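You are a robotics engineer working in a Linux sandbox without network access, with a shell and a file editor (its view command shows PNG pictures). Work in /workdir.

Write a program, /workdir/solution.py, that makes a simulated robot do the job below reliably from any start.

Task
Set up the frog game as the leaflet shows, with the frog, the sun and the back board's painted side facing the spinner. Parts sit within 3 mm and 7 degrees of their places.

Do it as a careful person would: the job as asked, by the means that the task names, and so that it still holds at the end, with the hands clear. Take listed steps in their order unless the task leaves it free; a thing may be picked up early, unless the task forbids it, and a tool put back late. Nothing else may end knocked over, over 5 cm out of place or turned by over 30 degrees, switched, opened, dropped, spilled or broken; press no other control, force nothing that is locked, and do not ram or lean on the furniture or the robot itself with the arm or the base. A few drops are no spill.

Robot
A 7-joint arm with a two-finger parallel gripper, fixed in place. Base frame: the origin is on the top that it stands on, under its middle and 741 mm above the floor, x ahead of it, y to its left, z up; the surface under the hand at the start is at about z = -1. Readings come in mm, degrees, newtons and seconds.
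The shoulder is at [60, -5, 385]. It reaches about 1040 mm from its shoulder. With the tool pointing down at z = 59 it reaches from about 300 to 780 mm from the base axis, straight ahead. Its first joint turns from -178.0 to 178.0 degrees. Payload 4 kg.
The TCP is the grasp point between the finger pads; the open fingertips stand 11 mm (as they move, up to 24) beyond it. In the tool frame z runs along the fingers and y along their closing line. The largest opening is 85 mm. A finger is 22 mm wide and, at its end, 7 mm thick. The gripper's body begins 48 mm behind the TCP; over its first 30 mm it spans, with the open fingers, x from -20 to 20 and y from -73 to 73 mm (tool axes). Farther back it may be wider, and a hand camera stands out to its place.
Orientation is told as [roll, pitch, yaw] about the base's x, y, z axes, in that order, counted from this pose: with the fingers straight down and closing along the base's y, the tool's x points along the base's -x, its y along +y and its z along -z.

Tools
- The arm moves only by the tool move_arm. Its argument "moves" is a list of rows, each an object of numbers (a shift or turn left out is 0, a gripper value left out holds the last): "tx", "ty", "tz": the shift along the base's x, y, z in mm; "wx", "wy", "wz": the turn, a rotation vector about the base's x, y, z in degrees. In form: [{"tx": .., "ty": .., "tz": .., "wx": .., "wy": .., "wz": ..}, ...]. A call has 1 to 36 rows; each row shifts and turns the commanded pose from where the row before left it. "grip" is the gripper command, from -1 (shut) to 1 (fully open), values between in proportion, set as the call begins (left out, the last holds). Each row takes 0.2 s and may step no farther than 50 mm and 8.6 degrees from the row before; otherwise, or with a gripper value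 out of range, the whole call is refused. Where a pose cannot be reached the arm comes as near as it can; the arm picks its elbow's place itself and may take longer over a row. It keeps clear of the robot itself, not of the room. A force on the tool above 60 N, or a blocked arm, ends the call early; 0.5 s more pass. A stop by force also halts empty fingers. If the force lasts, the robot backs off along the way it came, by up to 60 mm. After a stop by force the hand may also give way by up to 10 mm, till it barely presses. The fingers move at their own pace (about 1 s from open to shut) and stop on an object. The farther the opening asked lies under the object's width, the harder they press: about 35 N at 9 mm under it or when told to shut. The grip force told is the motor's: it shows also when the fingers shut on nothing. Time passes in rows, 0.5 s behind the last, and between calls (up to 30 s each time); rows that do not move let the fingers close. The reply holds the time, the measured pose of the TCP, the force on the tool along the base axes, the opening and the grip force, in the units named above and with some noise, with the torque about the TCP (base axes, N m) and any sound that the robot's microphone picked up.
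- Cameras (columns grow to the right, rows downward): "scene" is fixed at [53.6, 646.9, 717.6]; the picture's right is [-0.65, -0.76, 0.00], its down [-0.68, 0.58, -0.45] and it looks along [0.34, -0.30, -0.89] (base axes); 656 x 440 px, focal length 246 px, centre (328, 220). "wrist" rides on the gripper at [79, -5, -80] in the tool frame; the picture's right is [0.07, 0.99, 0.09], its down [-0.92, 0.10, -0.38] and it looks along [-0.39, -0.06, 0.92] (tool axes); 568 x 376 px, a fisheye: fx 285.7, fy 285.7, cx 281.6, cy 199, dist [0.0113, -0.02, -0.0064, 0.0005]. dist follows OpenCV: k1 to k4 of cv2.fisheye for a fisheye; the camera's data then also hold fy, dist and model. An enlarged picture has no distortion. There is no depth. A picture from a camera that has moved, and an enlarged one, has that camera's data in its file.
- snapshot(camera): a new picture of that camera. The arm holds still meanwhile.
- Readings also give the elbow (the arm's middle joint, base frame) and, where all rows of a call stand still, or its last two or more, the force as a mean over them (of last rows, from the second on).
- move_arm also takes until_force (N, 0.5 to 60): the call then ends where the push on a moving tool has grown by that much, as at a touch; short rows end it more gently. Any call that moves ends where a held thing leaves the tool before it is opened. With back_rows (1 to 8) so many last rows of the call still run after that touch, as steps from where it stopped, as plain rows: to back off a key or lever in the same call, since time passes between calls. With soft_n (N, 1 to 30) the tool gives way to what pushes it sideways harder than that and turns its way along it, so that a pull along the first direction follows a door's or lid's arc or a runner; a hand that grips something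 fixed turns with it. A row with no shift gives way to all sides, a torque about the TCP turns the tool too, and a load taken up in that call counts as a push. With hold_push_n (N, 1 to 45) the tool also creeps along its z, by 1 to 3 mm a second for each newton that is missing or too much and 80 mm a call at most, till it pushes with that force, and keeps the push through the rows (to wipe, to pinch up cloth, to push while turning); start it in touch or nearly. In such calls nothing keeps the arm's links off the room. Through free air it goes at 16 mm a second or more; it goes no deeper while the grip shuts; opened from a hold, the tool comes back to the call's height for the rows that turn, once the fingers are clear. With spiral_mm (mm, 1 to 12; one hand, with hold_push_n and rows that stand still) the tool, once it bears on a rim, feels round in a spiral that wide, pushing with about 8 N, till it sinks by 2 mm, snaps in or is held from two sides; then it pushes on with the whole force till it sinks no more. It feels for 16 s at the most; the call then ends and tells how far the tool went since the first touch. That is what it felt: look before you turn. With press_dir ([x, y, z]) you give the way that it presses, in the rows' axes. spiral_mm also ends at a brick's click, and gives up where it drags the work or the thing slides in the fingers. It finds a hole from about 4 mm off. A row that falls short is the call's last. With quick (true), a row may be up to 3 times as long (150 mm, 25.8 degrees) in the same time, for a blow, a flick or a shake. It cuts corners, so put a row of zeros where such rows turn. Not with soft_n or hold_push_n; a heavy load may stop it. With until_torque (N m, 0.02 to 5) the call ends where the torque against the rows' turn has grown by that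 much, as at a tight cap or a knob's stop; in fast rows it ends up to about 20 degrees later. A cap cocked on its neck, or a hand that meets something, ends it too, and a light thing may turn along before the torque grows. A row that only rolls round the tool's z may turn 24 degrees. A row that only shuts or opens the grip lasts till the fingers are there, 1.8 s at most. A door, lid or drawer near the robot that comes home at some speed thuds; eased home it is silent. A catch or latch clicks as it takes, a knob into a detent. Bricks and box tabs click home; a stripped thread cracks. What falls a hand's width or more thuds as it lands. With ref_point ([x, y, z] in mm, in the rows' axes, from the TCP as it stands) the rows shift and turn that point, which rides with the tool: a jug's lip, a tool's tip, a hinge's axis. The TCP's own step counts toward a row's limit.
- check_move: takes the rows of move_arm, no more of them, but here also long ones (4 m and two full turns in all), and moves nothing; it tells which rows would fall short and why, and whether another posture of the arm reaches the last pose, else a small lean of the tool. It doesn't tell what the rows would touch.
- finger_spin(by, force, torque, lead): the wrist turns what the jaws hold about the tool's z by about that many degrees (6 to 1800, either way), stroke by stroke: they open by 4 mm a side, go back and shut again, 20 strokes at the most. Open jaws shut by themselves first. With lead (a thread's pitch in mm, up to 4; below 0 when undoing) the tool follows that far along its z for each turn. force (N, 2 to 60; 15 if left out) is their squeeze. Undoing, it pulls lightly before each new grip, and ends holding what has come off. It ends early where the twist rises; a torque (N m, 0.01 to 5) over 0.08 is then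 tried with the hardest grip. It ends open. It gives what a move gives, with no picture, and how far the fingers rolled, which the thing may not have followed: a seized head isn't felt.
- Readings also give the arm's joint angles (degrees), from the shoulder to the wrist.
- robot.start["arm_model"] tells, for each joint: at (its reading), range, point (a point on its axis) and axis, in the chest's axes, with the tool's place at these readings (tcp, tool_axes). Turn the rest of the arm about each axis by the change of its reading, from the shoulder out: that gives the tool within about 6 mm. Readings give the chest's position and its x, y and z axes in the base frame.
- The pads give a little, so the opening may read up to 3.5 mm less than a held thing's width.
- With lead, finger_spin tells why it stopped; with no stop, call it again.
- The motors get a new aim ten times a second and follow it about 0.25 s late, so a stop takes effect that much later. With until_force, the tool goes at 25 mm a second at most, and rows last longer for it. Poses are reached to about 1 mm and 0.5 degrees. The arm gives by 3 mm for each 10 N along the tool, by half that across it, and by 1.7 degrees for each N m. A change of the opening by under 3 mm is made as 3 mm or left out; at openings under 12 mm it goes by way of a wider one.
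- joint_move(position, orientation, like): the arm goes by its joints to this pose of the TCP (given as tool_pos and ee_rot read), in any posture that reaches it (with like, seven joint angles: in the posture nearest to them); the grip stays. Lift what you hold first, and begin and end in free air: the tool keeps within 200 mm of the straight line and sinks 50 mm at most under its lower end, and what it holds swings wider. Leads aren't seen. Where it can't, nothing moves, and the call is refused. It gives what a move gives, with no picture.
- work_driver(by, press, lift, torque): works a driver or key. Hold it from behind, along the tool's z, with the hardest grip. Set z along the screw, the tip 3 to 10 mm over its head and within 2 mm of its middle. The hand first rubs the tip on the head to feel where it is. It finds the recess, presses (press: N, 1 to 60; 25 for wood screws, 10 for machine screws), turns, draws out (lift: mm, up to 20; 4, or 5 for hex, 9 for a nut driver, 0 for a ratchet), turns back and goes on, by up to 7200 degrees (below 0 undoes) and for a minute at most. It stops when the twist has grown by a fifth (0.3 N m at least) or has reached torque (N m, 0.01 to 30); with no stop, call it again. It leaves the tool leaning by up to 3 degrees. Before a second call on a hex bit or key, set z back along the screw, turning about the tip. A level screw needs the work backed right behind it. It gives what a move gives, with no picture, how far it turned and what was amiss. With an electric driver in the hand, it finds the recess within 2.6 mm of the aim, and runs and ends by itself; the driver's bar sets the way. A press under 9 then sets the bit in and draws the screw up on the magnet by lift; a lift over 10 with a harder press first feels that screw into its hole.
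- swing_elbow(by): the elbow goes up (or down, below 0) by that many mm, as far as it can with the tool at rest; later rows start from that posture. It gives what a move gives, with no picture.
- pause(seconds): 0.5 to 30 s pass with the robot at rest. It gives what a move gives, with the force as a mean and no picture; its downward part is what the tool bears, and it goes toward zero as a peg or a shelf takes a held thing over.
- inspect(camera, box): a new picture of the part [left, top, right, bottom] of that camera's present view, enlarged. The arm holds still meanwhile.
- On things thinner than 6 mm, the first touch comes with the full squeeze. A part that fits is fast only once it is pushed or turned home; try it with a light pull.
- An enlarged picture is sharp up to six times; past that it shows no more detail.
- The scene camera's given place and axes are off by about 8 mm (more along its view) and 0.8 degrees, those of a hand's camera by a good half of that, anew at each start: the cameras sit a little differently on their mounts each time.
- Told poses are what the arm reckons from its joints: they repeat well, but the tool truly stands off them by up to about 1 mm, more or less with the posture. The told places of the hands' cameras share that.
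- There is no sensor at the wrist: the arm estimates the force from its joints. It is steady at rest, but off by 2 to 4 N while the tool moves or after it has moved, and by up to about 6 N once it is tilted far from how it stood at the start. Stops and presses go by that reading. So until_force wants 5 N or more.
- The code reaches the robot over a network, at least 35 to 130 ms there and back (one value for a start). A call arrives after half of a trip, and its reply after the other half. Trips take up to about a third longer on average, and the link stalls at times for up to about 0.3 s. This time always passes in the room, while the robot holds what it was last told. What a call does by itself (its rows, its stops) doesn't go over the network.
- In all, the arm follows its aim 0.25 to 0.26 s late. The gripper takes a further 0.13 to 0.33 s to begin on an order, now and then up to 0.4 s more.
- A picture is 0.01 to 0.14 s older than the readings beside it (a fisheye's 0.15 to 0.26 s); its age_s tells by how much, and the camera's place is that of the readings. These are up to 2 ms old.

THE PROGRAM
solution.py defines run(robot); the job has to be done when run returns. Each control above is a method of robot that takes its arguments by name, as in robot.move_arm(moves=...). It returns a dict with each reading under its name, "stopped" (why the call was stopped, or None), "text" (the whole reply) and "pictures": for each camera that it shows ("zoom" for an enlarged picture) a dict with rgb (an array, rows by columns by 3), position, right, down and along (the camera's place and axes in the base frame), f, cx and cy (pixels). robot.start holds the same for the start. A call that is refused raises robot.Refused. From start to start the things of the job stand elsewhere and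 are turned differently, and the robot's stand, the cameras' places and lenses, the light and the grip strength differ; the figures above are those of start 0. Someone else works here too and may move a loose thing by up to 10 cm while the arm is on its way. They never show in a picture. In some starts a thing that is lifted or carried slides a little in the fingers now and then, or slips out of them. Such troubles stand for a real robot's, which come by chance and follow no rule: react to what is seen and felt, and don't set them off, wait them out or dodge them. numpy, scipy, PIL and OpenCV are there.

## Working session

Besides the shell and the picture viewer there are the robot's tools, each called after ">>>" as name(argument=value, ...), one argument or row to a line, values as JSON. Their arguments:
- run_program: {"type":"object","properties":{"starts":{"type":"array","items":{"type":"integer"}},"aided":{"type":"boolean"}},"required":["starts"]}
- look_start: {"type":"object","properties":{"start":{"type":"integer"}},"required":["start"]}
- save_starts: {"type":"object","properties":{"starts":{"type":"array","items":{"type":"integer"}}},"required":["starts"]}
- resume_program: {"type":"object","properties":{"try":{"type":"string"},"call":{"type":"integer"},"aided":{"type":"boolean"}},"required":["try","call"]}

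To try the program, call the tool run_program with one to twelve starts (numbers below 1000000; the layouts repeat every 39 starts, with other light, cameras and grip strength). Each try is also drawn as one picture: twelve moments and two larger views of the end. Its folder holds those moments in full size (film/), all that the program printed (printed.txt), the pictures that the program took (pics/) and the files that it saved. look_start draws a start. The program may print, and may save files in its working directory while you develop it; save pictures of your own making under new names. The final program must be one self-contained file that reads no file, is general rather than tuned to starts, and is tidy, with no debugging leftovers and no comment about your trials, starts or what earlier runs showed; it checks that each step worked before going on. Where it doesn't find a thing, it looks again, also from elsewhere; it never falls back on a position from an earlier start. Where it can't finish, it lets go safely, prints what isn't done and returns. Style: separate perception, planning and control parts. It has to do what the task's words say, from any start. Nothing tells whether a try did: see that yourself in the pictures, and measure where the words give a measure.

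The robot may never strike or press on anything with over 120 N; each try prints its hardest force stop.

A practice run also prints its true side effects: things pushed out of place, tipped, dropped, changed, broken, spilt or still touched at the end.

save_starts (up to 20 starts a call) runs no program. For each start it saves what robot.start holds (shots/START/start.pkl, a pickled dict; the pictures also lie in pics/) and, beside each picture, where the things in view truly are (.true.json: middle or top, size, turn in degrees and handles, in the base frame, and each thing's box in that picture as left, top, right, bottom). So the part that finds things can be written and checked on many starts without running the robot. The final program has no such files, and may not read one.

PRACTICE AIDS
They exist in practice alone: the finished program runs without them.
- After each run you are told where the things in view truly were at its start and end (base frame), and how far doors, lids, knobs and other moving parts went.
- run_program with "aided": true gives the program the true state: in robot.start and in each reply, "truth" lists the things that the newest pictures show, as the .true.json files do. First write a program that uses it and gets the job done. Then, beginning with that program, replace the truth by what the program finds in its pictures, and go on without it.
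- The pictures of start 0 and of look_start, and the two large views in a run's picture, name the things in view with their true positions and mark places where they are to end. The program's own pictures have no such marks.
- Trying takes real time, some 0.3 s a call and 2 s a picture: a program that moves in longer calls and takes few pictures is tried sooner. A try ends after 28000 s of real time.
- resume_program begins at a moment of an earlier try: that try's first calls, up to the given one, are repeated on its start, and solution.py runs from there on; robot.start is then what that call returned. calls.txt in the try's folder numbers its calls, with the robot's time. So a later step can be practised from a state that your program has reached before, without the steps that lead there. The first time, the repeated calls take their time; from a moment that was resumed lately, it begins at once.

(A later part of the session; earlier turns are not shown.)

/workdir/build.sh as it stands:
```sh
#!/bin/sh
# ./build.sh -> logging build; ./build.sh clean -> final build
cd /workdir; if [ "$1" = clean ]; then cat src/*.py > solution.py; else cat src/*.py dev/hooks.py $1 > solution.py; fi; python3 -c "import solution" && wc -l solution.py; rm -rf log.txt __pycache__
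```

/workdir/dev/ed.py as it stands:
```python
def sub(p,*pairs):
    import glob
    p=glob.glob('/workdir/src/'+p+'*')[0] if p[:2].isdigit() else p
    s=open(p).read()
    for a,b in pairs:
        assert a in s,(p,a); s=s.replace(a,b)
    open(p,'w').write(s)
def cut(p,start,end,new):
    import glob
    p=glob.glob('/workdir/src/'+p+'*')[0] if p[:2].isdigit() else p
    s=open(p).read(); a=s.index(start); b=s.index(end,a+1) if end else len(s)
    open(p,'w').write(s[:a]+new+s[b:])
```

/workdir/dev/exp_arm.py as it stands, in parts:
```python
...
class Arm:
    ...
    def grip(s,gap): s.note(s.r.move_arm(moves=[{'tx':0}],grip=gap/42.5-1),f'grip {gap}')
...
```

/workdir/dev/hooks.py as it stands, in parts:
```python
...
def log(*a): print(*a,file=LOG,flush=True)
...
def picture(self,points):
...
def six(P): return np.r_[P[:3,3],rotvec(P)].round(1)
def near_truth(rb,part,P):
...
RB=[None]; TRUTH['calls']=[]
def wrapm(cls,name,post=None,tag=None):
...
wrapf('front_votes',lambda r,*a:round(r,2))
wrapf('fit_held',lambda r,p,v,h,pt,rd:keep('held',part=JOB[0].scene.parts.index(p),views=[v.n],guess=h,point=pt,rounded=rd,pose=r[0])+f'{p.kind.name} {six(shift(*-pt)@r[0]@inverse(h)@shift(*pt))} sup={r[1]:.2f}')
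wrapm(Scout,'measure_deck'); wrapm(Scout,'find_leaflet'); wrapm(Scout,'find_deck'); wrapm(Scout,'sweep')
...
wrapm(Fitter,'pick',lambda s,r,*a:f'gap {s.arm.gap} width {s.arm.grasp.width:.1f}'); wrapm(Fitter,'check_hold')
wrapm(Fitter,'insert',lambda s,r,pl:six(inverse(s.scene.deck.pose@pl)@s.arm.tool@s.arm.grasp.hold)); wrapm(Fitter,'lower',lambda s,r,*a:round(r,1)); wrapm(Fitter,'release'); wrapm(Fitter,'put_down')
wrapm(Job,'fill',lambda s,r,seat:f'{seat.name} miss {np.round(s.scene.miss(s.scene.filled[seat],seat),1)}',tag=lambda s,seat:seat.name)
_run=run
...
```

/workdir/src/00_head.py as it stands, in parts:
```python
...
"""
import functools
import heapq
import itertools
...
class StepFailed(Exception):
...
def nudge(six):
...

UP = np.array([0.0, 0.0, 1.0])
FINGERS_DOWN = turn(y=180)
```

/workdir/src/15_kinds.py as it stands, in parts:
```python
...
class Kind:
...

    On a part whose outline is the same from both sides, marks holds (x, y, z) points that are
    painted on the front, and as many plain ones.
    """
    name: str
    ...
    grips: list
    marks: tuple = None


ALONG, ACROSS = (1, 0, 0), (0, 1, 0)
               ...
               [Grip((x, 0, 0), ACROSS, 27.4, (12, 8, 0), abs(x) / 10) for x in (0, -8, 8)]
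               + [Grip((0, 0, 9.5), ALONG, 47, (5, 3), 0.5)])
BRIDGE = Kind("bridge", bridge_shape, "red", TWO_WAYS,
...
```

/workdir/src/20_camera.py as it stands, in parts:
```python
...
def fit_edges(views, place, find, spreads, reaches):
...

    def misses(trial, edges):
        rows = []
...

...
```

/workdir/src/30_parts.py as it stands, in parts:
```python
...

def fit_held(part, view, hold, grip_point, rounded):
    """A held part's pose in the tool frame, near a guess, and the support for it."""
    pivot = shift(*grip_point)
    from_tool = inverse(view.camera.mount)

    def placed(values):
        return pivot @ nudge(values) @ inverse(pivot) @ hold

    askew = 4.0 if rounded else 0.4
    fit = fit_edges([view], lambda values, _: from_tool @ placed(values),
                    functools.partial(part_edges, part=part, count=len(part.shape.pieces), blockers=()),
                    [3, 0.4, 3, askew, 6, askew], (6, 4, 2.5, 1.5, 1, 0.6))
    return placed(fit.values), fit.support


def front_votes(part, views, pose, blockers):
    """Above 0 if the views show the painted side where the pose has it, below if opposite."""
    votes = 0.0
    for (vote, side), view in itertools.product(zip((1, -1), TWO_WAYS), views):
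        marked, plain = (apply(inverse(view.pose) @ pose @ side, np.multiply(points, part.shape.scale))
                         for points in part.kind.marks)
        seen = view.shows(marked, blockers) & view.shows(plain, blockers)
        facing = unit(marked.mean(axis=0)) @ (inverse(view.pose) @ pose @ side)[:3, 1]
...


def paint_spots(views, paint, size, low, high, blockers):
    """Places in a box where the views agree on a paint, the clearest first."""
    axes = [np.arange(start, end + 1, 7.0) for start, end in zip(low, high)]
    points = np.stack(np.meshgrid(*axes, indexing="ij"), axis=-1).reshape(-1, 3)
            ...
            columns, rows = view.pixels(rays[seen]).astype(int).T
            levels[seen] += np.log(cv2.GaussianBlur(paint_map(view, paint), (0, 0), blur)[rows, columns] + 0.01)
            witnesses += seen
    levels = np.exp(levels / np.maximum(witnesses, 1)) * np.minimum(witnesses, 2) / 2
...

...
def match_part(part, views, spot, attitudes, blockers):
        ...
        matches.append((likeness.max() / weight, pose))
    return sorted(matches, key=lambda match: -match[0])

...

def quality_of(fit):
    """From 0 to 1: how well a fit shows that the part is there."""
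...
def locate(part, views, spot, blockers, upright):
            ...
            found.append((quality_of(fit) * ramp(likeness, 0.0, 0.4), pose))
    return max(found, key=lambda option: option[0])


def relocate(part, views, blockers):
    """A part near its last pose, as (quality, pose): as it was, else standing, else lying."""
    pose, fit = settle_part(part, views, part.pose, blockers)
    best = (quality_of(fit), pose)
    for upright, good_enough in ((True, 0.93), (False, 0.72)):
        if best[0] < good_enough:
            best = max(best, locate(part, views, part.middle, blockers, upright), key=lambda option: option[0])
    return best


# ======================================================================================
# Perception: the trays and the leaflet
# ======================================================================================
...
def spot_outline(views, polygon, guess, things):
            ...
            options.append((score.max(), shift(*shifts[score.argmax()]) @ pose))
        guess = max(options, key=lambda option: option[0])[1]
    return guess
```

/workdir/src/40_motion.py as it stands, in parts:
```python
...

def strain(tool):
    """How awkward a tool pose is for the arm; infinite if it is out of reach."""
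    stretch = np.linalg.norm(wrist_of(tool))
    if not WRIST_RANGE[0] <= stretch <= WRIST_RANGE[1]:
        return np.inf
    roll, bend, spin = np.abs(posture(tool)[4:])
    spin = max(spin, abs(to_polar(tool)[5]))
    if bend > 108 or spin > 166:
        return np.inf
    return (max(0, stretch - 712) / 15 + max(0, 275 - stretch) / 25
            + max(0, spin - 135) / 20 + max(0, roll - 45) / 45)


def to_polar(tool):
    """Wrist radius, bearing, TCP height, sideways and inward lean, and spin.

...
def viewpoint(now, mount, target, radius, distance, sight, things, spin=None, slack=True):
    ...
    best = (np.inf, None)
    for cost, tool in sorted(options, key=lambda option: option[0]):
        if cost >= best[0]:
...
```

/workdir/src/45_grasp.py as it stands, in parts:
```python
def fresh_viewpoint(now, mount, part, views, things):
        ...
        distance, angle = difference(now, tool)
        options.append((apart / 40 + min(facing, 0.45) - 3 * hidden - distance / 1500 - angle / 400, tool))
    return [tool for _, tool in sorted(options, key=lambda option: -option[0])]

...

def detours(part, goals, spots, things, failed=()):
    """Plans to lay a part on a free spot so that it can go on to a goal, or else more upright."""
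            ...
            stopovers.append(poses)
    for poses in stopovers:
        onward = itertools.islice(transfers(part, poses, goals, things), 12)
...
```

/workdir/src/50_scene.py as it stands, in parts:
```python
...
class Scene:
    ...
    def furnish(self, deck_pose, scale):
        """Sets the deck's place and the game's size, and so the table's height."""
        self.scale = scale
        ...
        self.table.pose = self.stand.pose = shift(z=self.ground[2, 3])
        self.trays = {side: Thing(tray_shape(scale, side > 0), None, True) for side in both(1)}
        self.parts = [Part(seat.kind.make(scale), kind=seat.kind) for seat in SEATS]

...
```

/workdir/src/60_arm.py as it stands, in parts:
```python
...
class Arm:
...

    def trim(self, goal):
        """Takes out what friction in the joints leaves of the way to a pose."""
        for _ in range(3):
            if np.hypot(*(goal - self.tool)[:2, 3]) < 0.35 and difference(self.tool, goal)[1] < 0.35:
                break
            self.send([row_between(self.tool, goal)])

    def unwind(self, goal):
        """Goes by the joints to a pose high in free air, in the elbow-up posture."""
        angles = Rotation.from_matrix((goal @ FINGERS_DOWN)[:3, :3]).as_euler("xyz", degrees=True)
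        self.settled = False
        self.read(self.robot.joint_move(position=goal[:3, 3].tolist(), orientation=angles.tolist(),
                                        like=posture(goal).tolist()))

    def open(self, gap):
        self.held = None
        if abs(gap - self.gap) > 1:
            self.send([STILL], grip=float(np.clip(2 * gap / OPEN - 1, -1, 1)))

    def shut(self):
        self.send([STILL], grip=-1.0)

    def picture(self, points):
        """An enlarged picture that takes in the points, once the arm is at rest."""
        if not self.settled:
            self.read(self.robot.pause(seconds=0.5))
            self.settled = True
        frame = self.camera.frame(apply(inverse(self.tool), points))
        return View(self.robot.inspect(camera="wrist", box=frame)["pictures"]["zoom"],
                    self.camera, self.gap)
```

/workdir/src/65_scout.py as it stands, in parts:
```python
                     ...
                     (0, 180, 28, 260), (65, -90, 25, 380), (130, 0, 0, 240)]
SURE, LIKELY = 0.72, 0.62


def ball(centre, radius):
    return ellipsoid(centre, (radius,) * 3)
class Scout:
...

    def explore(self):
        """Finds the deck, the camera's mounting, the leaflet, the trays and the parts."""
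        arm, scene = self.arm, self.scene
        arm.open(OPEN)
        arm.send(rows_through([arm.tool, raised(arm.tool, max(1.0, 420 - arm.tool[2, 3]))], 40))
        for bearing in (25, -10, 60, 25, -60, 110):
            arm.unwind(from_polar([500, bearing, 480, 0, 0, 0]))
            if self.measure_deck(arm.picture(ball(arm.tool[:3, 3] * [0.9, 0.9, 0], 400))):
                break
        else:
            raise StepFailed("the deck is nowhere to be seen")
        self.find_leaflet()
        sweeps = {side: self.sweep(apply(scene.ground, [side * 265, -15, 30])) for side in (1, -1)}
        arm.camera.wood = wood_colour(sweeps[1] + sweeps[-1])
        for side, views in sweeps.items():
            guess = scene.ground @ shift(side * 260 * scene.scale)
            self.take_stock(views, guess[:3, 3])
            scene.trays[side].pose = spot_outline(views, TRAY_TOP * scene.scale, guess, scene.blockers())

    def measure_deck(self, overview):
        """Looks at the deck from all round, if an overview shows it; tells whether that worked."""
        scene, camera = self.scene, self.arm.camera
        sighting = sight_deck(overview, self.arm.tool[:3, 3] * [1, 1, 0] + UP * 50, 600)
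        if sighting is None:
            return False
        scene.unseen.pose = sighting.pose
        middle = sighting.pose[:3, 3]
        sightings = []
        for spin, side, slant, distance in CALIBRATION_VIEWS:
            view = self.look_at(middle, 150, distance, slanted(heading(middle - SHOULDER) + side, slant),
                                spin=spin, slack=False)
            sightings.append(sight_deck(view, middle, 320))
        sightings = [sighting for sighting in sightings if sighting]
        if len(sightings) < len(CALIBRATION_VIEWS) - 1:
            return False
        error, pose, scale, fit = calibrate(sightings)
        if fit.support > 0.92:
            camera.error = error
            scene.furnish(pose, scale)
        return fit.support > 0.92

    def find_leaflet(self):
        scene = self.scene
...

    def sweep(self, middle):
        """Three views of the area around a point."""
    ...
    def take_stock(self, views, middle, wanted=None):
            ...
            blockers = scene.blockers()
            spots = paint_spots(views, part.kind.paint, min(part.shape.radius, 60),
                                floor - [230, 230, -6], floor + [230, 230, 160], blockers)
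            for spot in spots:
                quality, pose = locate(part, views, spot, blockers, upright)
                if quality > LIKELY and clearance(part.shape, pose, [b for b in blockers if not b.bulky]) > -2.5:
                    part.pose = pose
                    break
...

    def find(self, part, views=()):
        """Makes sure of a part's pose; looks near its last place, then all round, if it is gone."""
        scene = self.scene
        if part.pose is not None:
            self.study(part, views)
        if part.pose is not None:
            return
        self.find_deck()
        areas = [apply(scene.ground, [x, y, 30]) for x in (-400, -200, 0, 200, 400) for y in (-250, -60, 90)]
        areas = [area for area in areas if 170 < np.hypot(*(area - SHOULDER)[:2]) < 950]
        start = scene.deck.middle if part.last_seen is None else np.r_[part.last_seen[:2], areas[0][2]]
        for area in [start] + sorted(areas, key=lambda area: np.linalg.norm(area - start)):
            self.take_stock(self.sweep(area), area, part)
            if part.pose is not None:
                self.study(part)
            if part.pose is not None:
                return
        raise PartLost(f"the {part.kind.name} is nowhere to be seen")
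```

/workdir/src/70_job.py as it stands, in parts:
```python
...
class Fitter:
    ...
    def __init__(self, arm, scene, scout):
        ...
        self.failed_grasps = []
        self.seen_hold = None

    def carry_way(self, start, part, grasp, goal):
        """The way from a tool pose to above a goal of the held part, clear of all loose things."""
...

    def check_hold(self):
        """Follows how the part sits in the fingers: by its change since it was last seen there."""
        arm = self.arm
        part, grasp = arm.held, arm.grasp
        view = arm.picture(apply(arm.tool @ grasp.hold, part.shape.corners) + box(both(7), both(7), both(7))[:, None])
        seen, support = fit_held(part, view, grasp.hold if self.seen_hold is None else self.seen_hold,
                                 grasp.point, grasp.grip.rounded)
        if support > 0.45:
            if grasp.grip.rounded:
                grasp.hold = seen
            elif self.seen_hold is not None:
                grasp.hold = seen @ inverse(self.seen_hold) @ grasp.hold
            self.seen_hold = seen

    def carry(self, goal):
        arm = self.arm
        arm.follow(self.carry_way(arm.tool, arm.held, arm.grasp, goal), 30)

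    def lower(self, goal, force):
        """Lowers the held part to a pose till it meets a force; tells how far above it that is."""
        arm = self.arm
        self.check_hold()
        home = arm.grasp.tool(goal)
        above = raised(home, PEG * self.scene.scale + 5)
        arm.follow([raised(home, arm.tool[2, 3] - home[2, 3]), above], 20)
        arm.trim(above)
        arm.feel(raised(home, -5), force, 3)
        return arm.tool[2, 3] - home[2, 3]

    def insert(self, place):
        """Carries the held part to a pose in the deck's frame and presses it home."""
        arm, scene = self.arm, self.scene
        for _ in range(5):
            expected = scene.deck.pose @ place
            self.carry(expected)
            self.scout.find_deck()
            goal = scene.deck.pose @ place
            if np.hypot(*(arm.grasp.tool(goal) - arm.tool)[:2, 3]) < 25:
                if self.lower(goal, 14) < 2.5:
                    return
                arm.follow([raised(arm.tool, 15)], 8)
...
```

```bash
cd /workdir/dev && cat > /tmp/e1.py <<'EOF'
from ed import *
# --- in-hand fit with a size nuisance
cut('30','def fit_held','def front_votes','''def fit_held(part, view, hold, grip_point, rounded):
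    """A held part's pose in the tool frame, near a guess, and the support for it.

    One picture tells the distance poorly, so the part may also just seem a little off in size.
    """
    pivot, middle = shift(*grip_point), shift(*part.shape.middle)
    from_tool = inverse(view.camera.mount)

    def placed(values):
        return pivot @ nudge(values) @ inverse(pivot) @ hold

    def seeming(values, _):
        return from_tool @ placed(values) @ middle @ scaled(1 + values[6]) @ inverse(middle)

    askew = 4.0 if rounded else 0.4
    fit = fit_edges([view], seeming,
                    functools.partial(part_edges, part=part, count=len(part.shape.pieces), blockers=()),
                    [2, 0.4, 3, askew, 6, askew, 0.04], (6, 4, 2.5, 1.5, 1, 0.6))
    return placed(fit.values), fit.support


''')
cut('30','def relocate','\n\n# ====','''def relocate(part, views, blockers):
    """A part near its last pose, as (quality, pose): as it was, else standing, else lying."""
    pose, fit = settle_part(part, views, part.pose, blockers)
    best = (quality_of(fit), pose)
    if best[0] < 0.93:
        best = max(best, locate(part, views, part.middle, blockers, True), key=first_of)
    if best[0] < SURE:
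        spots = paint_spots(views, part, part.middle - 60, part.middle + 60, blockers)
        for spot in spots[:2]:
            best = max(best, locate(part, views, spot, blockers, False), key=first_of)
    return best
''')
sub('30',('''def paint_spots(views, paint, size, low, high, blockers):
    """Places in a box where the views agree on a paint, the clearest first."""
''','''def paint_spots(views, part, low, high, blockers):
    """Places in a box where the views agree on a part's paint, the clearest first."""
    paint, size = part.kind.paint, min(part.shape.radius, 60)
'''),
('''            levels[seen] += np.log(cv2.GaussianBlur(paint_map(view, paint), (0, 0), blur)[rows, columns] + 0.01)
''','''            smooth = cv2.GaussianBlur(paint_map(view, paint), (0, 0), blur)
            levels[seen] += np.log(smooth[rows, columns] + 0.01)
'''),
('''def quality_of(fit):''','''SURE, LIKELY = 0.72, 0.62


def quality_of(fit):'''),
('return max(found, key=lambda option: option[0])','return max(found, key=first_of)'),
('guess = max(options, key=lambda option: option[0])[1]','guess = max(options, key=first_of)[1]'),
('return sorted(matches, key=lambda match: -match[0])','return sorted(matches, key=first_of, reverse=True)'))
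sub('00',('''UP = np.array''','''def first_of(option):
    return option[0]


UP = np.array'''))
sub('40',('sorted(options, key=lambda option: option[0])','sorted(options, key=first_of)'))
cut('40','def strain','def to_polar','''def strain(tool):
    """How awkward a tool pose is for the arm; infinite if it is out of reach."""
    stretch = np.linalg.norm(wrist_of(tool))
    if not WRIST_RANGE[0] <= stretch <= WRIST_RANGE[1]:
        return np.inf
    radius, bearing, *_, spin = np.abs(to_polar(tool))
    roll, bend, last = np.abs(posture(tool)[4:])
    spin = max(spin, last)
    if bend > 108 or spin > 166 or bearing > 125:
        return np.inf
    return (max(0, stretch - 712) / 15 + max(0, 275 - stretch) / 25 + max(0, 220 - radius) / 40
            + max(0, spin - 135) / 20 + max(0, roll - 45) / 30)


''')
sub('45',('''        options.append((apart / 40 + min(facing, 0.45) - 3 * hidden - distance / 1500 - angle / 400, tool))
    return [tool for _, tool in sorted(options, key=lambda option: -option[0])]''',
'''        effort = distance / 1500 + angle / 400 + strain(tool) / 2
        options.append((effort + 3 * hidden - apart / 40 - min(facing, 0.45), tool))
    return [tool for _, tool in sorted(options, key=first_of)]'''))
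# --- arm
cut('60','    def trim','    def open','''    def trim(self, goal):
        """Takes out what friction in the joints leaves of the way to a pose."""
        for _ in range(4):
            if np.hypot(*(goal - self.tool)[:2, 3]) < 0.45 and difference(self.tool, goal)[1] < 0.5:
                break
            self.send([{name: 0.5 * step for name, step in row_between(self.tool, goal).items()}])

    def search_hole(self, force):
        """Presses the held part down and feels round for its hole."""
        self.send([STILL] * 2, hold_push_n=force, spiral_mm=4.5, press_dir=[0, 0, -1])

    def unwind(self, goal):
        """Goes by the joints to a pose in free air, in the elbow-up posture, if there is a way."""
        angles = Rotation.from_matrix((goal @ FINGERS_DOWN)[:3, :3]).as_euler("xyz", degrees=True)
        self.settled = False
        with contextlib.suppress(self.robot.Refused):
            self.read(self.robot.joint_move(position=goal[:3, 3].tolist(), orientation=angles.tolist(),
                                            like=posture(goal).tolist()))

    def rise(self, height):
        """Goes straight up to a height, drawing in if the arm is too short."""
        polar = to_polar(self.tool)
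        if polar[2] < height - 1:
            way = polar_steps([polar, np.r_[polar[:2], height, polar[3:]]])
            self.send(rows_through([self.tool, *way], 30))

    def relax(self, bearing):
        """Goes high above the table, with all joints near the middle of their ranges."""
        self.rise(400)
        self.unwind(from_polar([500, bearing, 480, 0, 0, 0]))

''')
sub('00',('import functools\n','import collections\nimport contextlib\nimport functools\n'))
# --- scout
cut('65','    def explore','    def measure_deck','''    def explore(self):
        """Finds the deck, the camera's mounting, the leaflet, the trays and the parts."""
        arm, scene = self.arm, self.scene
        arm.open(OPEN)
        for bearing in (25, -10, 60, 25, -60, 110):
            arm.relax(bearing)
            with contextlib.suppress(StepFailed):
                self.measure_deck(arm.picture(ball(arm.tool[:3, 3] * [0.9, 0.9, 0], 400)))
                self.find_leaflet()
                sweeps = {side: self.sweep(tray.middle) for side, tray in scene.trays.items()}
                arm.camera.wood = wood_colour(sweeps[1] + sweeps[-1])
                for side, views in sweeps.items():
                    self.find_tray(scene.trays[side], views)
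                return
        raise StepFailed("the game is nowhere to be seen")

''')
cut('65','    def measure_deck','    def find_leaflet','''    def measure_deck(self, overview):
        """Looks at the deck that an overview shows from all round, and so calibrates the camera."""
        scene = self.scene
        sighting = sight_deck(overview, self.arm.tool[:3, 3] * [1, 1, 0] + UP * 50, 600)
        if sighting is None:
            raise StepFailed("the deck is not in sight")
        scene.unseen.pose = sighting.pose
        middle = sighting.pose[:3, 3]
        sightings = []
        for spin, side, slant, distance in CALIBRATION_VIEWS:
            sight = slanted(heading(middle - SHOULDER) + side, slant)
            view = self.look_at(middle, 150, distance, sight, spin=spin, slack=False)
            sightings.append(sight_deck(view, middle, 320))
        sightings = [sighting for sighting in sightings if sighting]
        if len(sightings) < len(CALIBRATION_VIEWS) - 1:
            raise StepFailed("the deck shows in too few views")
        error, pose, scale, fit = calibrate(sightings)
        if fit.support < 0.92:
            raise StepFailed("the views of the deck do not agree")
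        self.arm.camera.error = self.arm.camera.error @ error
        scene.furnish(pose, scale)

''')
sub('65',('''    def sweep(self, middle):''','''    def find_tray(self, tray, views, wanted=None):
        """Brings a tray's pose, and the parts on it, up to date."""
        scene = self.scene
        self.take_stock(views, tray.middle, wanted)
        tray.pose = spot_outline(views, TRAY_TOP * scene.scale, tray.pose, scene.blockers())

    def sweep(self, middle):'''),
('SURE, LIKELY = 0.72, 0.62\n',''),
('''            spots = paint_spots(views, part.kind.paint, min(part.shape.radius, 60),
                                floor - [230, 230, -6], floor + [230, 230, 160], blockers)
            for spot in spots:
                quality, pose = locate(part, views, spot, blockers, upright)
                if quality > LIKELY and clearance(part.shape, pose, [b for b in blockers if not b.bulky]) > -2.5:
''','''            others = [thing for thing in blockers if not thing.bulky]
            for spot in paint_spots(views, part, floor - [230, 230, -6], floor + [230, 230, 160], blockers):
                quality, pose = locate(part, views, spot, blockers, upright)
                if quality > LIKELY and clearance(part.shape, pose, others) > -2.5:
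'''))
cut('65','    def find(self',None,'''    def find(self, part, views=()):
        """Makes sure of a part's pose; looks near its last place, then all round, if it is gone."""
        scene = self.scene
        if part.pose is not None:
            self.study(part, views)
        if part.pose is not None:
            return
        self.find_deck()
        start = scene.deck.middle if part.last_seen is None else part.last_seen
        tray = scene.tray_under(start)
        for area in [tray] * (tray is not None) + scene.areas_around(start):
            if area is tray:
                self.find_tray(tray, self.sweep(tray.middle), part)
            else:
                self.take_stock(self.sweep(area), area, part)
            if part.pose is not None:
                self.study(part)
            if part.pose is not None:
                return
        raise PartLost(f"the {part.kind.name} is nowhere to be seen")

    def review(self):
        """Checks that the parts which were seated still sit, and frees the seats of any others."""
        scene = self.scene
        self.find_deck()
        views = self.sweep(apply(scene.deck.pose, [0, 10, 25])) if scene.filled else []
        for seat, part in list(scene.filled.items()):
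            pose, fit = settle_part(part, views, part.pose, scene.blockers(part))
            if quality_of(fit) < SURE or not scene.sits(pose, seat):
                self.study(part)
                if not scene.sits(part.pose, seat):
                    del scene.filled[seat]


''')
# --- scene
sub('50',('''        self.trays = {side: Thing(tray_shape(scale, side > 0), None, True) for side in both(1)}
''','''        self.trays = {side: Thing(tray_shape(scale, side > 0), self.ground @ shift(side * 260 * scale), True)
                      for side in (1, -1)}
'''),
('"""Sets the deck\'s place and the game\'s size, and so the table\'s height."""','"""Sets the deck\'s place, the game\'s size and the table\'s height; the trays flank the deck."""'))
cut('50','    def miss',None,'''    def tray_under(self, point):
        for tray in self.trays.values():
            if np.all(np.abs(apply(inverse(tray.pose), point))[:2] < tray.shape.bounds[0, 1, :2]):
                return tray
        return None

    def areas_around(self, point):
        """Middles of the areas to search for a lost part, from under a point outward."""
        areas = [apply(self.ground, [x, y, 30]) for x in range(-400, 401, 200) for y in (-250, -60, 90)]
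        areas = [area for area in areas if 170 < np.hypot(*(area - SHOULDER)[:2]) < 950]
        start = np.r_[point[:2], areas[0][2]]
        return [start] + sorted(areas, key=lambda area: np.linalg.norm(area - start))

    def miss(self, pose, seat):
        """How far a part's pose is from a seat, in mm and degrees. The spinner may spin as it likes."""
        distance, angle = min((difference(pose, goal) for goal in self.seat_poses(seat)),
                              key=lambda miss: miss[1])
        if seat.kind is SPINNER:
            angle = 90 - abs(90 - angle_between(pose[:3, 0], self.deck.pose[:3, 0]))
        return distance, angle

    def sits(self, pose, seat):
        return pose is not None and np.all(np.less(self.miss(pose, seat), (2.4, 5.5)))


''')
# --- fitter and job
sub('70',('        self.seen_hold = None\n\n','\n'),('''        self.seen_hold = None
        self.check_hold()
''',''))
cut('70','    def check_hold',None,'''    def check_hold(self):
        """Looks how the part sits in the fingers, since it may have slid."""
        arm = self.arm
        part, grasp = arm.held, arm.grasp
        view = arm.picture(arm.carried()[0].corners + box(both(9), both(9), both(9))[:, None])
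        hold, support = fit_held(part, view, grasp.hold, grasp.point, grasp.grip.rounded)
        if support > 0.45:
            grasp.hold = hold

    def carry(self, goals):
        """Carries the held part to above the first of the goals that the hand can bring it to."""
        arm = self.arm
        for goal in goals:
            tool = arm.grasp.tool(goal)
            if clearance(arm.hand()[0], tool, self.scene.things()) > -1.5:
                way = self.carry_way(arm.tool, arm.held, arm.grasp, goal)
                if arm.can_follow(way, [tool]):
                    arm.follow(way, 30)
                    return goal
        raise StepFailed("it cannot be brought there as it is held")

    def lower(self, goal, force):
        """Lowers the held part towards a pose till it meets a force."""
        arm = self.arm
        home = arm.grasp.tool(goal)
        above = raised(home, PEG * self.scene.scale + 5)
        arm.follow([raised(home, arm.tool[2, 3] - home[2, 3]), above], 20)
        arm.trim(above)
        arm.feel(raised(home, -5), force, 3)

    def press_home(self, goal):
        """Sets the held part into its seat from just above it; tells whether it went in."""
        arm = self.arm
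        home = arm.grasp.tool(goal)
        self.lower(goal, arm.held.kind.push)
        if arm.tool[2, 3] > home[2, 3] + 3:
            arm.search_hole(arm.held.kind.push)
        if arm.tool[2, 3] > home[2, 3] + 3:
            arm.follow([raised(arm.tool, 15)], 8)
            return False
        if arm.held.kind is SPINNER:
            arm.trim(home)
        return True

    def insert(self, seat, goal):
        """Carries the held part to its seat, at best in the planned pose, and presses it home."""
        arm, scene = self.arm, self.scene
        for _ in range(6):
            place = inverse(scene.deck.pose) @ self.carry([goal] + scene.seat_poses(seat))
            self.scout.find_deck()
            self.check_hold()
            goal = scene.deck.pose @ place
            if np.hypot(*(arm.grasp.tool(goal) - arm.tool)[:2, 3]) < 25 and self.press_home(goal):
                return
        raise StepFailed("it does not go into its seat")

    def release(self):
        """Lets go of the part and draws back; gives a view of it."""
        arm, part = self.arm, self.arm.held
        pose = arm.tool @ arm.grasp.hold
        cost, opening = access(part, pose, arm.grasp, self.scene.things())
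        arm.open(opening if cost < np.inf else arm.gap + 7)
        part.pose = pose
        arm.follow([arm.tool @ shift(z=-STANDOFF)], 15)
        return arm.picture(part.surroundings)

    def set_aside(self):
        """Sets the held part down as it is held, on a free spot if one is in reach, and lets go."""
        arm, scene = self.arm, self.scene
        held = arm.carried()[0]
        rest = shift(*-held.middle[:2], -held.corners[:, 2].min()) @ held.pose
        with contextlib.suppress(StepFailed):
            self.carry(sorted(free_poses(arm.held, rest, scene.free_spots(), scene.things()),
                              key=lambda pose: difference(pose, held.pose)[1]))
        if arm.held:
            arm.feel(raised(arm.tool, scene.ground[2, 3] - arm.tool[2, 3]), 8)
            self.release()

    def advance(self, part, seat):
        """Brings a part to its seat, or first to where it can be taken better; gives a view of it."""
        scene = self.scene
        goals, things = scene.seat_poses(seat), scene.things(part)
        plan = self.choose(part, transfers(part, [part.pose], goals, things, self.failed_grasps))
        if plan:
            self.pick(part, plan)
            self.insert(seat, plan.goal)
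            return self.release()
        plan = self.choose(part, detours(part, goals, scene.free_spots(), things, self.failed_grasps))
        if plan:
            self.pick(part, plan)
            self.carry([plan.goal])
            self.check_hold()
            self.lower(plan.goal, 7)
            return self.release()
        raise StepFailed("the hand cannot take it as it lies")


# ======================================================================================
# The job
# ======================================================================================

class Job:
    """Fills the seats in the leaflet's order, each checked by sight before the next."""

    def __init__(self, robot):
        self.arm, self.scene = Arm(robot), Scene()
        self.scout = Scout(self.arm, self.scene)
        self.fitter = Fitter(self.arm, self.scene, self.scout)

    def empty_seats(self):
        return [seat for seat in SEATS if seat not in self.scene.filled]

    def part_for(self, seat):
        """A free part of the seat's kind: one that has been dropped, else the nearest."""
        def rank(part):
            if part.pose is None:
                return np.inf if part.last_seen is None else 0
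            return self.scene.miss(part.pose, seat)[0]

        seated = self.scene.filled.values()
        return min((part for part in self.scene.parts if part.kind is seat.kind and part not in seated), key=rank)

    def fill(self, seat):
        part, views = self.part_for(seat), []
        for _ in range(5):
            self.scout.find(part, views)
            if self.scene.sits(part.pose, seat):
                self.scene.filled[seat] = part
                self.fitter.failed_grasps.clear()
                return
            views = [self.fitter.advance(part, seat)]
        raise StepFailed("it does not come to sit in its place")

    def recover(self):
        """Frees the hand and the joints after a trouble, and looks whether it has undone anything."""
        if self.arm.held:
            self.fitter.set_aside()
        self.arm.relax(heading(self.scene.deck.middle - SHOULDER))
        self.scout.review()

    def work(self):
        self.scout.explore()
        troubles, shaken = collections.Counter(), False
        while shaken or self.empty_seats():
            try:
                if shaken:
                    self.recover()
                    shaken = False
                for seat in self.empty_seats():
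                    self.fill(seat)
                self.scout.review()
            except StepFailed as trouble:
                seat = (self.empty_seats() or SEATS[-1:])[0]
                troubles[seat] += 1
                if isinstance(trouble, PartLost) or troubles[seat] > 7:
                    raise
                print(f"{seat.name}: {trouble}; trying again.")
                shaken = True

    def withdraw(self):
        """Lets go of anything held and takes the hand clear."""
        if self.arm.held:
            with contextlib.suppress(StepFailed):
                self.fitter.set_aside()
        self.arm.rise(300)


def run(robot):
    job = Job(robot)
    for stage in (job.work, job.withdraw):
        try:
            stage()
        except (StepFailed, robot.Refused) as trouble:
            print(f"Stopped: {trouble}.")
    missing = ", ".join(seat.name for seat in job.empty_seats())
    print(f"Not in place: {missing}." if missing else "The frog game is set up.")
''')
sub('15',('''    marks: tuple = None
''','''    marks: tuple = None
    push: float = 14.0
'''),('''+ [Grip((0, 0, 9.5), ALONG, 47, (5, 3), 0.5)])''','''+ [Grip((0, 0, 9.5), ALONG, 47, (5, 3), 0.5)], push=8.0)'''),
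('''    painted on the front, and as many plain ones.
''','''    painted on the front, and as many plain ones. push is the force that seats it, in N.
'''))
cut('45','def detours','    for poses in stopovers','''def free_poses(part, rest, spots, things):
    """The poses, turned any way on any of the spots, at which a resting part is clear of all else."""
    poses = [spot @ turn(z=yaw) @ rest for spot in spots for yaw in range(0, 360, 30)]
    return [pose for pose in poses if clearance(part.shape, raised(pose, 12), things, 11) > 10]


def detours(part, goals, spots, things, failed=()):
    """Plans to lay a part on a free spot so that it can go on to a goal, or else more upright."""
    rests = sorted((rest for rest in part.shape.rests if tilt_of(rest) < 110), key=tilt_of)
    stopovers = []
    for rest in rests[:1] if part.kind is SPINNER else rests:
        poses = free_poses(part, rest, spots, things)
        if poses and next(transfers(part, [part.pose], poses, things), None):
            stopovers.append(poses)
''')
sub('/workdir/dev/hooks.py',
("""wrapm(Fitter,'insert',lambda s,r,pl:six(inverse(s.scene.deck.pose@pl)@s.arm.tool@s.arm.grasp.hold)); wrapm(Fitter,'lower',lambda s,r,*a:round(r,1)); wrapm(Fitter,'release'); wrapm(Fitter,'put_down')""",
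"""wrapm(Fitter,'insert'); wrapm(Fitter,'release'); wrapm(Fitter,'set_aside'); wrapm(Scout,'review',lambda s,r:[x.name for x in s.scene.filled]); wrapm(Scout,'find_tray')
for _n in('lower','press_home'): wrapm(Fitter,_n,lambda s,r,goal,*a:f'{r} {six(inverse(goal)@s.arm.tool@s.arm.grasp.hold)}')
_trim=Arm.trim
def trim(s,goal):
    e=(goal-s.tool)[:3,3]; n=s.robot.n; _trim(s,goal); log('  trim',e.round(1),'->',(goal-s.tool)[:3,3].round(1),s.robot.n-n)
Arm.trim=trim"""),
("s.scene.miss(s.scene.filled[seat],seat)","s.scene.miss(s.scene.filled[seat].pose,seat)"),
("sup={r[1]:.2f}')","sup={r[1]:.2f} '+near_truth(RB[0],p,v.tool@r[0]))"))
EOF
python3 /tmp/e1.py 2>&1 || (cp /tmp/e1.py . && python3 e1.py; rm e1.py); cd .. && ./build.sh
```

```text
Traceback (most recent call last):
  File "/tmp/e1.py", line 1, in <module>
    from ed import *
ModuleNotFoundError: No module named 'ed'
2108 solution.py
```

>>> run_program(
  starts=[0,4,8,21,12,13],
  aided=true,
)

```text
start 0: the program ran to its end; ended at 531 s after 411 calls; force stops 0; side effects: none; picture: runs/014_start0/film.png
truly, at the start (base frame, mm): frog game deck middle [294.0, 418.0, 28.0], turned -87.0 degrees; spinner post middle [319.0, 732.0, 29.0], turned -8.0 degrees; spinner post middle [285.0, 215.0, 29.0], turned -166.0 degrees; spinner middle [250.0, 135.0, 31.0], turned -173.0 degrees; bridge middle [181.0, 720.0, 30.0], turned -178.0 degrees; bridge middle [185.0, 625.0, 30.0], turned 2.0 degrees; brass frog middle [318.0, 641.0, 34.0], turned -178.0 degrees; painted back board middle [293.0, 98.0, 56.0], turned 3.0 degrees; sun face middle [357.0, 177.0, 50.0], turned 80.0 degrees; frog game leaflet middle [535.0, 406.0, 131.0], turned -91.0 degrees; spinner board middle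 [289.0, 161.0, 14.0], turned -87.0 degrees
truly, at the end (base frame, mm): frog game deck middle [297.0, 415.0, 28.0], turned -88.0 degrees; spinner post middle [234.0, 377.0, 71.0], turned -88.0 degrees; spinner post middle [232.0, 448.0, 71.0], turned -88.0 degrees; spinner middle [234.0, 413.0, 87.0], turned -88.0 degrees; bridge middle [247.0, 318.0, 72.0], turned 92.0 degrees; bridge middle [240.0, 507.0, 72.0], turned -88.0 degrees; brass frog middle [315.0, 415.0, 76.0], turned -88.0 degrees; painted back board middle [385.0, 418.0, 97.0], turned -88.0 degrees; sun face middle [384.0, 418.0, 171.0], turned -89.0 degrees; spinner board middle [289.0, 162.0, 14.0], turned -87.0 degrees; frog board middle [258.0, 676.0, 7.0], turned -88.0 degrees; frog game leaflet middle [535.0, 406.0, 131.0], turned -91.0 degrees
spinner: it has moved; trying again.
The frog game is set up.

start 4: the program ran to its end; ended at 465 s after 360 calls; force stops 0; side effects: none; picture: runs/014_start4/film.png
truly, at the start (base frame, mm): frog game deck middle [510.0, -37.0, 21.0], turned -139.0 degrees; spinner post middle [783.0, 103.0, 22.0], turned 37.0 degrees; spinner post middle [336.0, -156.0, 22.0], turned 123.0 degrees; spinner middle [297.0, -81.0, 23.0], turned 38.0 degrees; bridge middle [705.0, 199.0, 23.0], turned 127.0 degrees; bridge middle [636.0, 148.0, 23.0], turned -53.0 degrees; brass frog middle [715.0, 58.0, 27.0], turned 127.0 degrees; painted back board middle [247.0, -212.0, 46.0], turned -57.0 degrees; sun face middle [360.0, -201.0, 41.0], turned 46.0 degrees; frog game leaflet middle [610.0, -261.0, 127.0], turned -142.0 degrees; spinner board middle [295.0, -181.0, 8.0], turned -147.0 degrees
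truly, at the end (base frame, mm): frog game deck middle [510.0, -37.0, 21.0], turned -139.0 degrees; spinner post middle [449.0, -14.0, 59.0], turned 41.0 degrees; spinner post middle [497.0, 27.0, 59.0], turned -139.0 degrees; spinner middle [472.0, 6.0, 74.0], turned 41.0 degrees; bridge middle [415.0, -56.0, 60.0], turned 41.0 degrees; bridge middle [544.0, 54.0, 60.0], turned -139.0 degrees; brass frog middle [522.0, -50.0, 64.0], turned -138.0 degrees; painted back board middle [562.0, -97.0, 83.0], turned -139.0 degrees; sun face middle [562.0, -97.0, 149.0], turned -139.0 degrees; frog board middle [711.0, 120.0, 2.0], turned -143.0 degrees; spinner board middle [295.0, -181.0, 8.0], turned -147.0 degrees
The frog game is set up.

start 8: the program ran to its end; ended at 475 s after 380 calls; force stops 0; side effects: none; picture: runs/014_start8/film.png
truly, at the start (base frame, mm): frog game deck middle [542.0, 73.0, 27.0], turned -135.0 degrees; spinner post middle [803.0, 256.0, 28.0], turned -42.0 degrees; spinner post middle [388.0, -65.0, 28.0], turned -122.0 degrees; spinner middle [306.0, -38.0, 30.0], turned 57.0 degrees; bridge middle [700.0, 351.0, 30.0], turned 135.0 degrees; bridge middle [631.0, 283.0, 30.0], turned -45.0 degrees; brass frog middle [734.0, 195.0, 34.0], turned 135.0 degrees; painted back board middle [304.0, -149.0, 55.0], turned -45.0 degrees; sun face middle [434.0, -142.0, 50.0], turned 45.0 degrees; spinner board middle [350.0, -103.0, 13.0], turned -135.0 degrees
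truly, at the end (base frame, mm): frog game deck middle [542.0, 73.0, 27.0], turned -135.0 degrees; spinner post middle [521.0, 145.0, 70.0], turned -135.0 degrees; spinner post middle [470.0, 94.0, 70.0], turned -135.0 degrees; spinner middle [496.0, 119.0, 87.0], turned 44.0 degrees; bridge middle [436.0, 44.0, 72.0], turned 45.0 degrees; bridge middle [572.0, 179.0, 72.0], turned -135.0 degrees; brass frog middle [556.0, 60.0, 76.0], turned -135.0 degrees; painted back board middle [605.0, 11.0, 97.0], turned -135.0 degrees; sun face middle [604.0, 10.0, 173.0], turned -135.0 degrees; frog board middle [719.0, 264.0, 6.0], turned -135.0 degrees; spinner board middle [350.0, -103.0, 13.0], turned -135.0 degrees
truly, parts that move: bread bin lid turns from 0 (shut) to 78 (open) degrees: -0 at the start, -0 to -0 on the way, -0 at the end
The frog game is set up.

start 21: the program ran to its end; ended at 431 s after 340 calls; force stops 0; side effects: none; picture: runs/014_start21/film.png
truly, at the start (base frame, mm): frog game deck middle [363.0, 388.0, 22.0], turned -104.0 degrees; spinner post middle [491.0, 679.0, 23.0], turned -94.0 degrees; spinner post middle [316.0, 191.0, 23.0], turned 165.0 degrees; spinner middle [262.0, 153.0, 24.0], turned 143.0 degrees; bridge middle [354.0, 708.0, 24.0], turned 166.0 degrees; bridge middle [331.0, 614.0, 24.0], turned -14.0 degrees; brass frog middle [464.0, 592.0, 28.0], turned -16.0 degrees; painted back board middle [286.0, 77.0, 50.0], turned -15.0 degrees; sun face middle [384.0, 157.0, 44.0], turned -124.0 degrees; frog game leaflet middle [608.0, 303.0, 125.0], turned -100.0 degrees; spinner board middle [303.0, 139.0, 8.0], turned -105.0 degrees
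truly, at the end (base frame, mm): frog game deck middle [363.0, 388.0, 22.0], turned -104.0 degrees; spinner post middle [292.0, 369.0, 65.0], turned -104.0 degrees; spinner post middle [309.0, 438.0, 65.0], turned -103.0 degrees; spinner middle [301.0, 402.0, 82.0], turned -104.0 degrees; bridge middle [288.0, 308.0, 66.0], turned -104.0 degrees; bridge middle [334.0, 493.0, 66.0], turned -104.0 degrees; brass frog middle [382.0, 383.0, 70.0], turned -103.0 degrees; painted back board middle [450.0, 367.0, 92.0], turned -104.0 degrees; sun face middle [450.0, 366.0, 167.0], turned -104.0 degrees; spinner board middle [303.0, 139.0, 8.0], turned -105.0 degrees; frog board middle [416.0, 642.0, 1.0], turned -104.0 degrees
The frog game is set up.

start 12: the program ran to its end; ended at 482 s after 381 calls; force stops 0; side effects: none; picture: runs/014_start12/film.png
truly, at the start (base frame, mm): frog game deck middle [429.0, 161.0, 28.0], turned -124.0 degrees; spinner post middle [646.0, 389.0, 29.0], turned 56.0 degrees; spinner post middle [304.0, -12.0, 29.0], turned 45.0 degrees; spinner middle [204.0, -17.0, 30.0], turned -57.0 degrees; bridge middle [535.0, 459.0, 30.0], turned 146.0 degrees; bridge middle [483.0, 384.0, 30.0], turned -34.0 degrees; brass frog middle [593.0, 321.0, 34.0], turned 146.0 degrees; painted back board middle [241.0, -104.0, 54.0], turned -34.0 degrees; sun face middle [342.0, -61.0, 49.0], turned 62.0 degrees; frog game leaflet middle [614.0, -3.0, 132.0], turned -125.0 degrees; spinner board middle [276.0, -54.0, 14.0], turned -124.0 degrees
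truly, at the end (base frame, mm): frog game deck middle [429.0, 161.0, 28.0], turned -124.0 degrees; spinner post middle [361.0, 168.0, 68.0], turned 56.0 degrees; spinner post middle [399.0, 223.0, 68.0], turned 56.0 degrees; spinner middle [380.0, 195.0, 84.0], turned -124.0 degrees; bridge middle [337.0, 116.0, 69.0], turned 55.0 degrees; bridge middle [439.0, 264.0, 69.0], turned -124.0 degrees; brass frog middle [445.0, 151.0, 73.0], turned -125.0 degrees; painted back board middle [499.0, 114.0, 93.0], turned -124.0 degrees; sun face middle [499.0, 115.0, 164.0], turned -124.0 degrees; frog board middle [567.0, 381.0, 8.0], turned -124.0 degrees; spinner board middle [276.0, -54.0, 14.0], turned -124.0 degrees
The frog game is set up.

start 13: the program ran to its end; ended at 859 s after 517 calls; force stops 0; side effects: none; picture: runs/014_start13/film.png
truly, at the start (base frame, mm): frog game deck middle [500.0, 209.0, 19.0], turned -122.0 degrees; spinner post middle [734.0, 448.0, 20.0], turned -126.0 degrees; spinner post middle [364.0, 77.0, 20.0], turned -140.0 degrees; spinner middle [338.0, 135.0, 21.0], turned -52.0 degrees; bridge middle [642.0, 527.0, 21.0], turned 134.0 degrees; bridge middle [585.0, 466.0, 21.0], turned -43.0 degrees; brass frog middle [677.0, 394.0, 24.0], turned 140.0 degrees; painted back board middle [304.0, -5.0, 43.0], turned -36.0 degrees; sun face middle [428.0, -5.0, 38.0], turned 70.0 degrees; frog game leaflet middle [718.0, 99.0, 126.0], turned -128.0 degrees; spinner board middle [337.0, 40.0, 7.0], turned -126.0 degrees
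truly, at the end (base frame, mm): frog game deck middle [500.0, 209.0, 19.0], turned -122.0 degrees; spinner post middle [436.0, 214.0, 56.0], turned -122.0 degrees; spinner post middle [470.0, 265.0, 56.0], turned -122.0 degrees; spinner middle [453.0, 239.0, 70.0], turned -122.0 degrees; bridge middle [417.0, 164.0, 57.0], turned -122.0 degrees; bridge middle [505.0, 304.0, 57.0], turned -122.0 degrees; brass frog middle [514.0, 201.0, 61.0], turned -122.0 degrees; painted back board middle [304.0, -5.0, 43.0], turned -36.0 degrees; sun face middle [428.0, -5.0, 38.0], turned 70.0 degrees
Stopped: the back board is nowhere to be seen.
Not in place: back board, sun.
```

```bash
cd /workdir && ls runs | tail -7 && awk '/> fill back board/,0' runs/014_start13/log.txt | grep -E '^(=|!|>)' | cut -c1-200 | head -50; grep -E 'take_stock|back board' runs/014_start13/log.txt | head -12 | cut -c1-200
```

```text
013_start4
014_start0
014_start12
014_start13
014_start21
014_start4
014_start8
> fill back board #277 t=373.4
> find_deck #277 t=373.4
= fit_deck 0.0s [-0.7 -0.5  0.   0.   0.   0.1] sup=1.00 cov=0.28
> sweep #278 t=373.4
> take_stock #293 t=394.8
= locate 0.2s back board [402. 435. 153.] up=True q=0.46
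= locate 0.1s back board [346.  29. 111.] up=True q=0.08
= locate 0.1s back board [269. -13.  41.] up=True q=0.65
= take_stock []
> study back board #293 t=394.8
= locate 0.1s back board [304. -24.  28.] up=True q=0.00
= locate 1.4s back board [328. -28.  59.] up=False q=0.00
= locate 1.6s back board [265.  21.  52.] up=False q=0.20
= relocate 3.2s q=0.58 back board c=[300.2 -17.   19. ] yaw=144.1 tilt=4.4 | err [ -3.8 -12.  -24. ] yaw -36.0 tilt 0
= front_votes 0.0s -0.5
= locate 0.1s back board [304. -24.  28.] up=True q=0.00
= locate 2.1s back board [342. -35.  66.] up=False q=0.00
= locate 2.0s back board [279.  14.  52.] up=False q=0.00
= relocate 4.3s q=0.38 back board c=[300.5 -19.8  24.4] yaw=144.2 tilt=2.9 | err [ -3.5 -14.8 -18.6] yaw -36.0 tilt 0
> sweep #305 t=412.9
> take_stock #320 t=443.2
= locate 0.1s back board [372. 467. 153.] up=True q=0.19
= locate 0.2s back board [372.  12.  97.] up=True q=0.22
= locate 0.1s back board [337.  89. 153.] up=True q=0.09
= locate 0.1s back board [470.  19.  55.] up=True q=0.00
= locate 0.1s back board [260.  33.  27.] up=True q=0.59
= locate 0.2s back board [260. 117. 111.] up=True q=0.22
= locate 1.0s back board [372. 467. 153.] up=False q=0.30
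= locate 2.2s back board [372.  12.  97.] up=False q=0.36
= locate 3.0s back board [337.  89. 153.] up=False q=0.20
= locate 2.4s back board [470.  19.  55.] up=False q=0.00
= locate 1.4s back board [260.  33.  27.] up=False q=0.54
= locate 2.7s back board [260. 117. 111.] up=False q=0.25
= take_stock ['back board']
> sweep #320 t=443.2
> take_stock #334 t=478.1
= locate 0.3s back board [359.  37. 118.] up=True q=0.19
= locate 0.2s back board [345. -47.  55.] up=True q=0.40
= locate 0.1s back board [478. -19.   6.] up=True q=0.00
= locate 0.1s back board [464.  58.  90.] up=True q=0.00
= locate 1.5s back board [359.  37. 118.] up=False q=0.28
= locate 1.4s back board [345. -47.  55.] up=False q=0.33
= locate 2.3s back board [478. -19.   6.] up=False q=0.00
= locate 2.2s back board [464.  58.  90.] up=False q=0.00
= take_stock ['back board']
> sweep #334 t=478.1
> take_stock #349 t=512.2
= locate 0.1s back board [471. 629. 153.] up=True q=0.16
= locate 0.1s back board [499. 314.  69.] up=True q=0.00
= locate 1.2s back board [471. 629. 153.] up=False q=0.24
> take_stock #67 t=99.6
= locate 0.0s back board [ 149. -161.  153.] up=True q=0.00
= locate 0.1s back board [548. -70.  -1.] up=True q=0.00
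= locate 0.1s back board [ 233. -217.   -1.] up=True q=0.00
= locate 0.1s back board [ 324. -210.  118.] up=True q=0.04
= locate 0.1s back board [ 436. -224.   62.] up=True q=0.00
= locate 0.1s back board [275.  14.  62.] up=True q=0.00
= take_stock ['frog', 'post', 'bridge', 'bridge', 'back board']
> take_stock #67 t=99.6
= locate 0.1s back board [517. 625. 146.] up=True q=0.34
= locate 0.1s back board [636. 520.  41.] up=True q=0.00
= take_stock ['back board']
```

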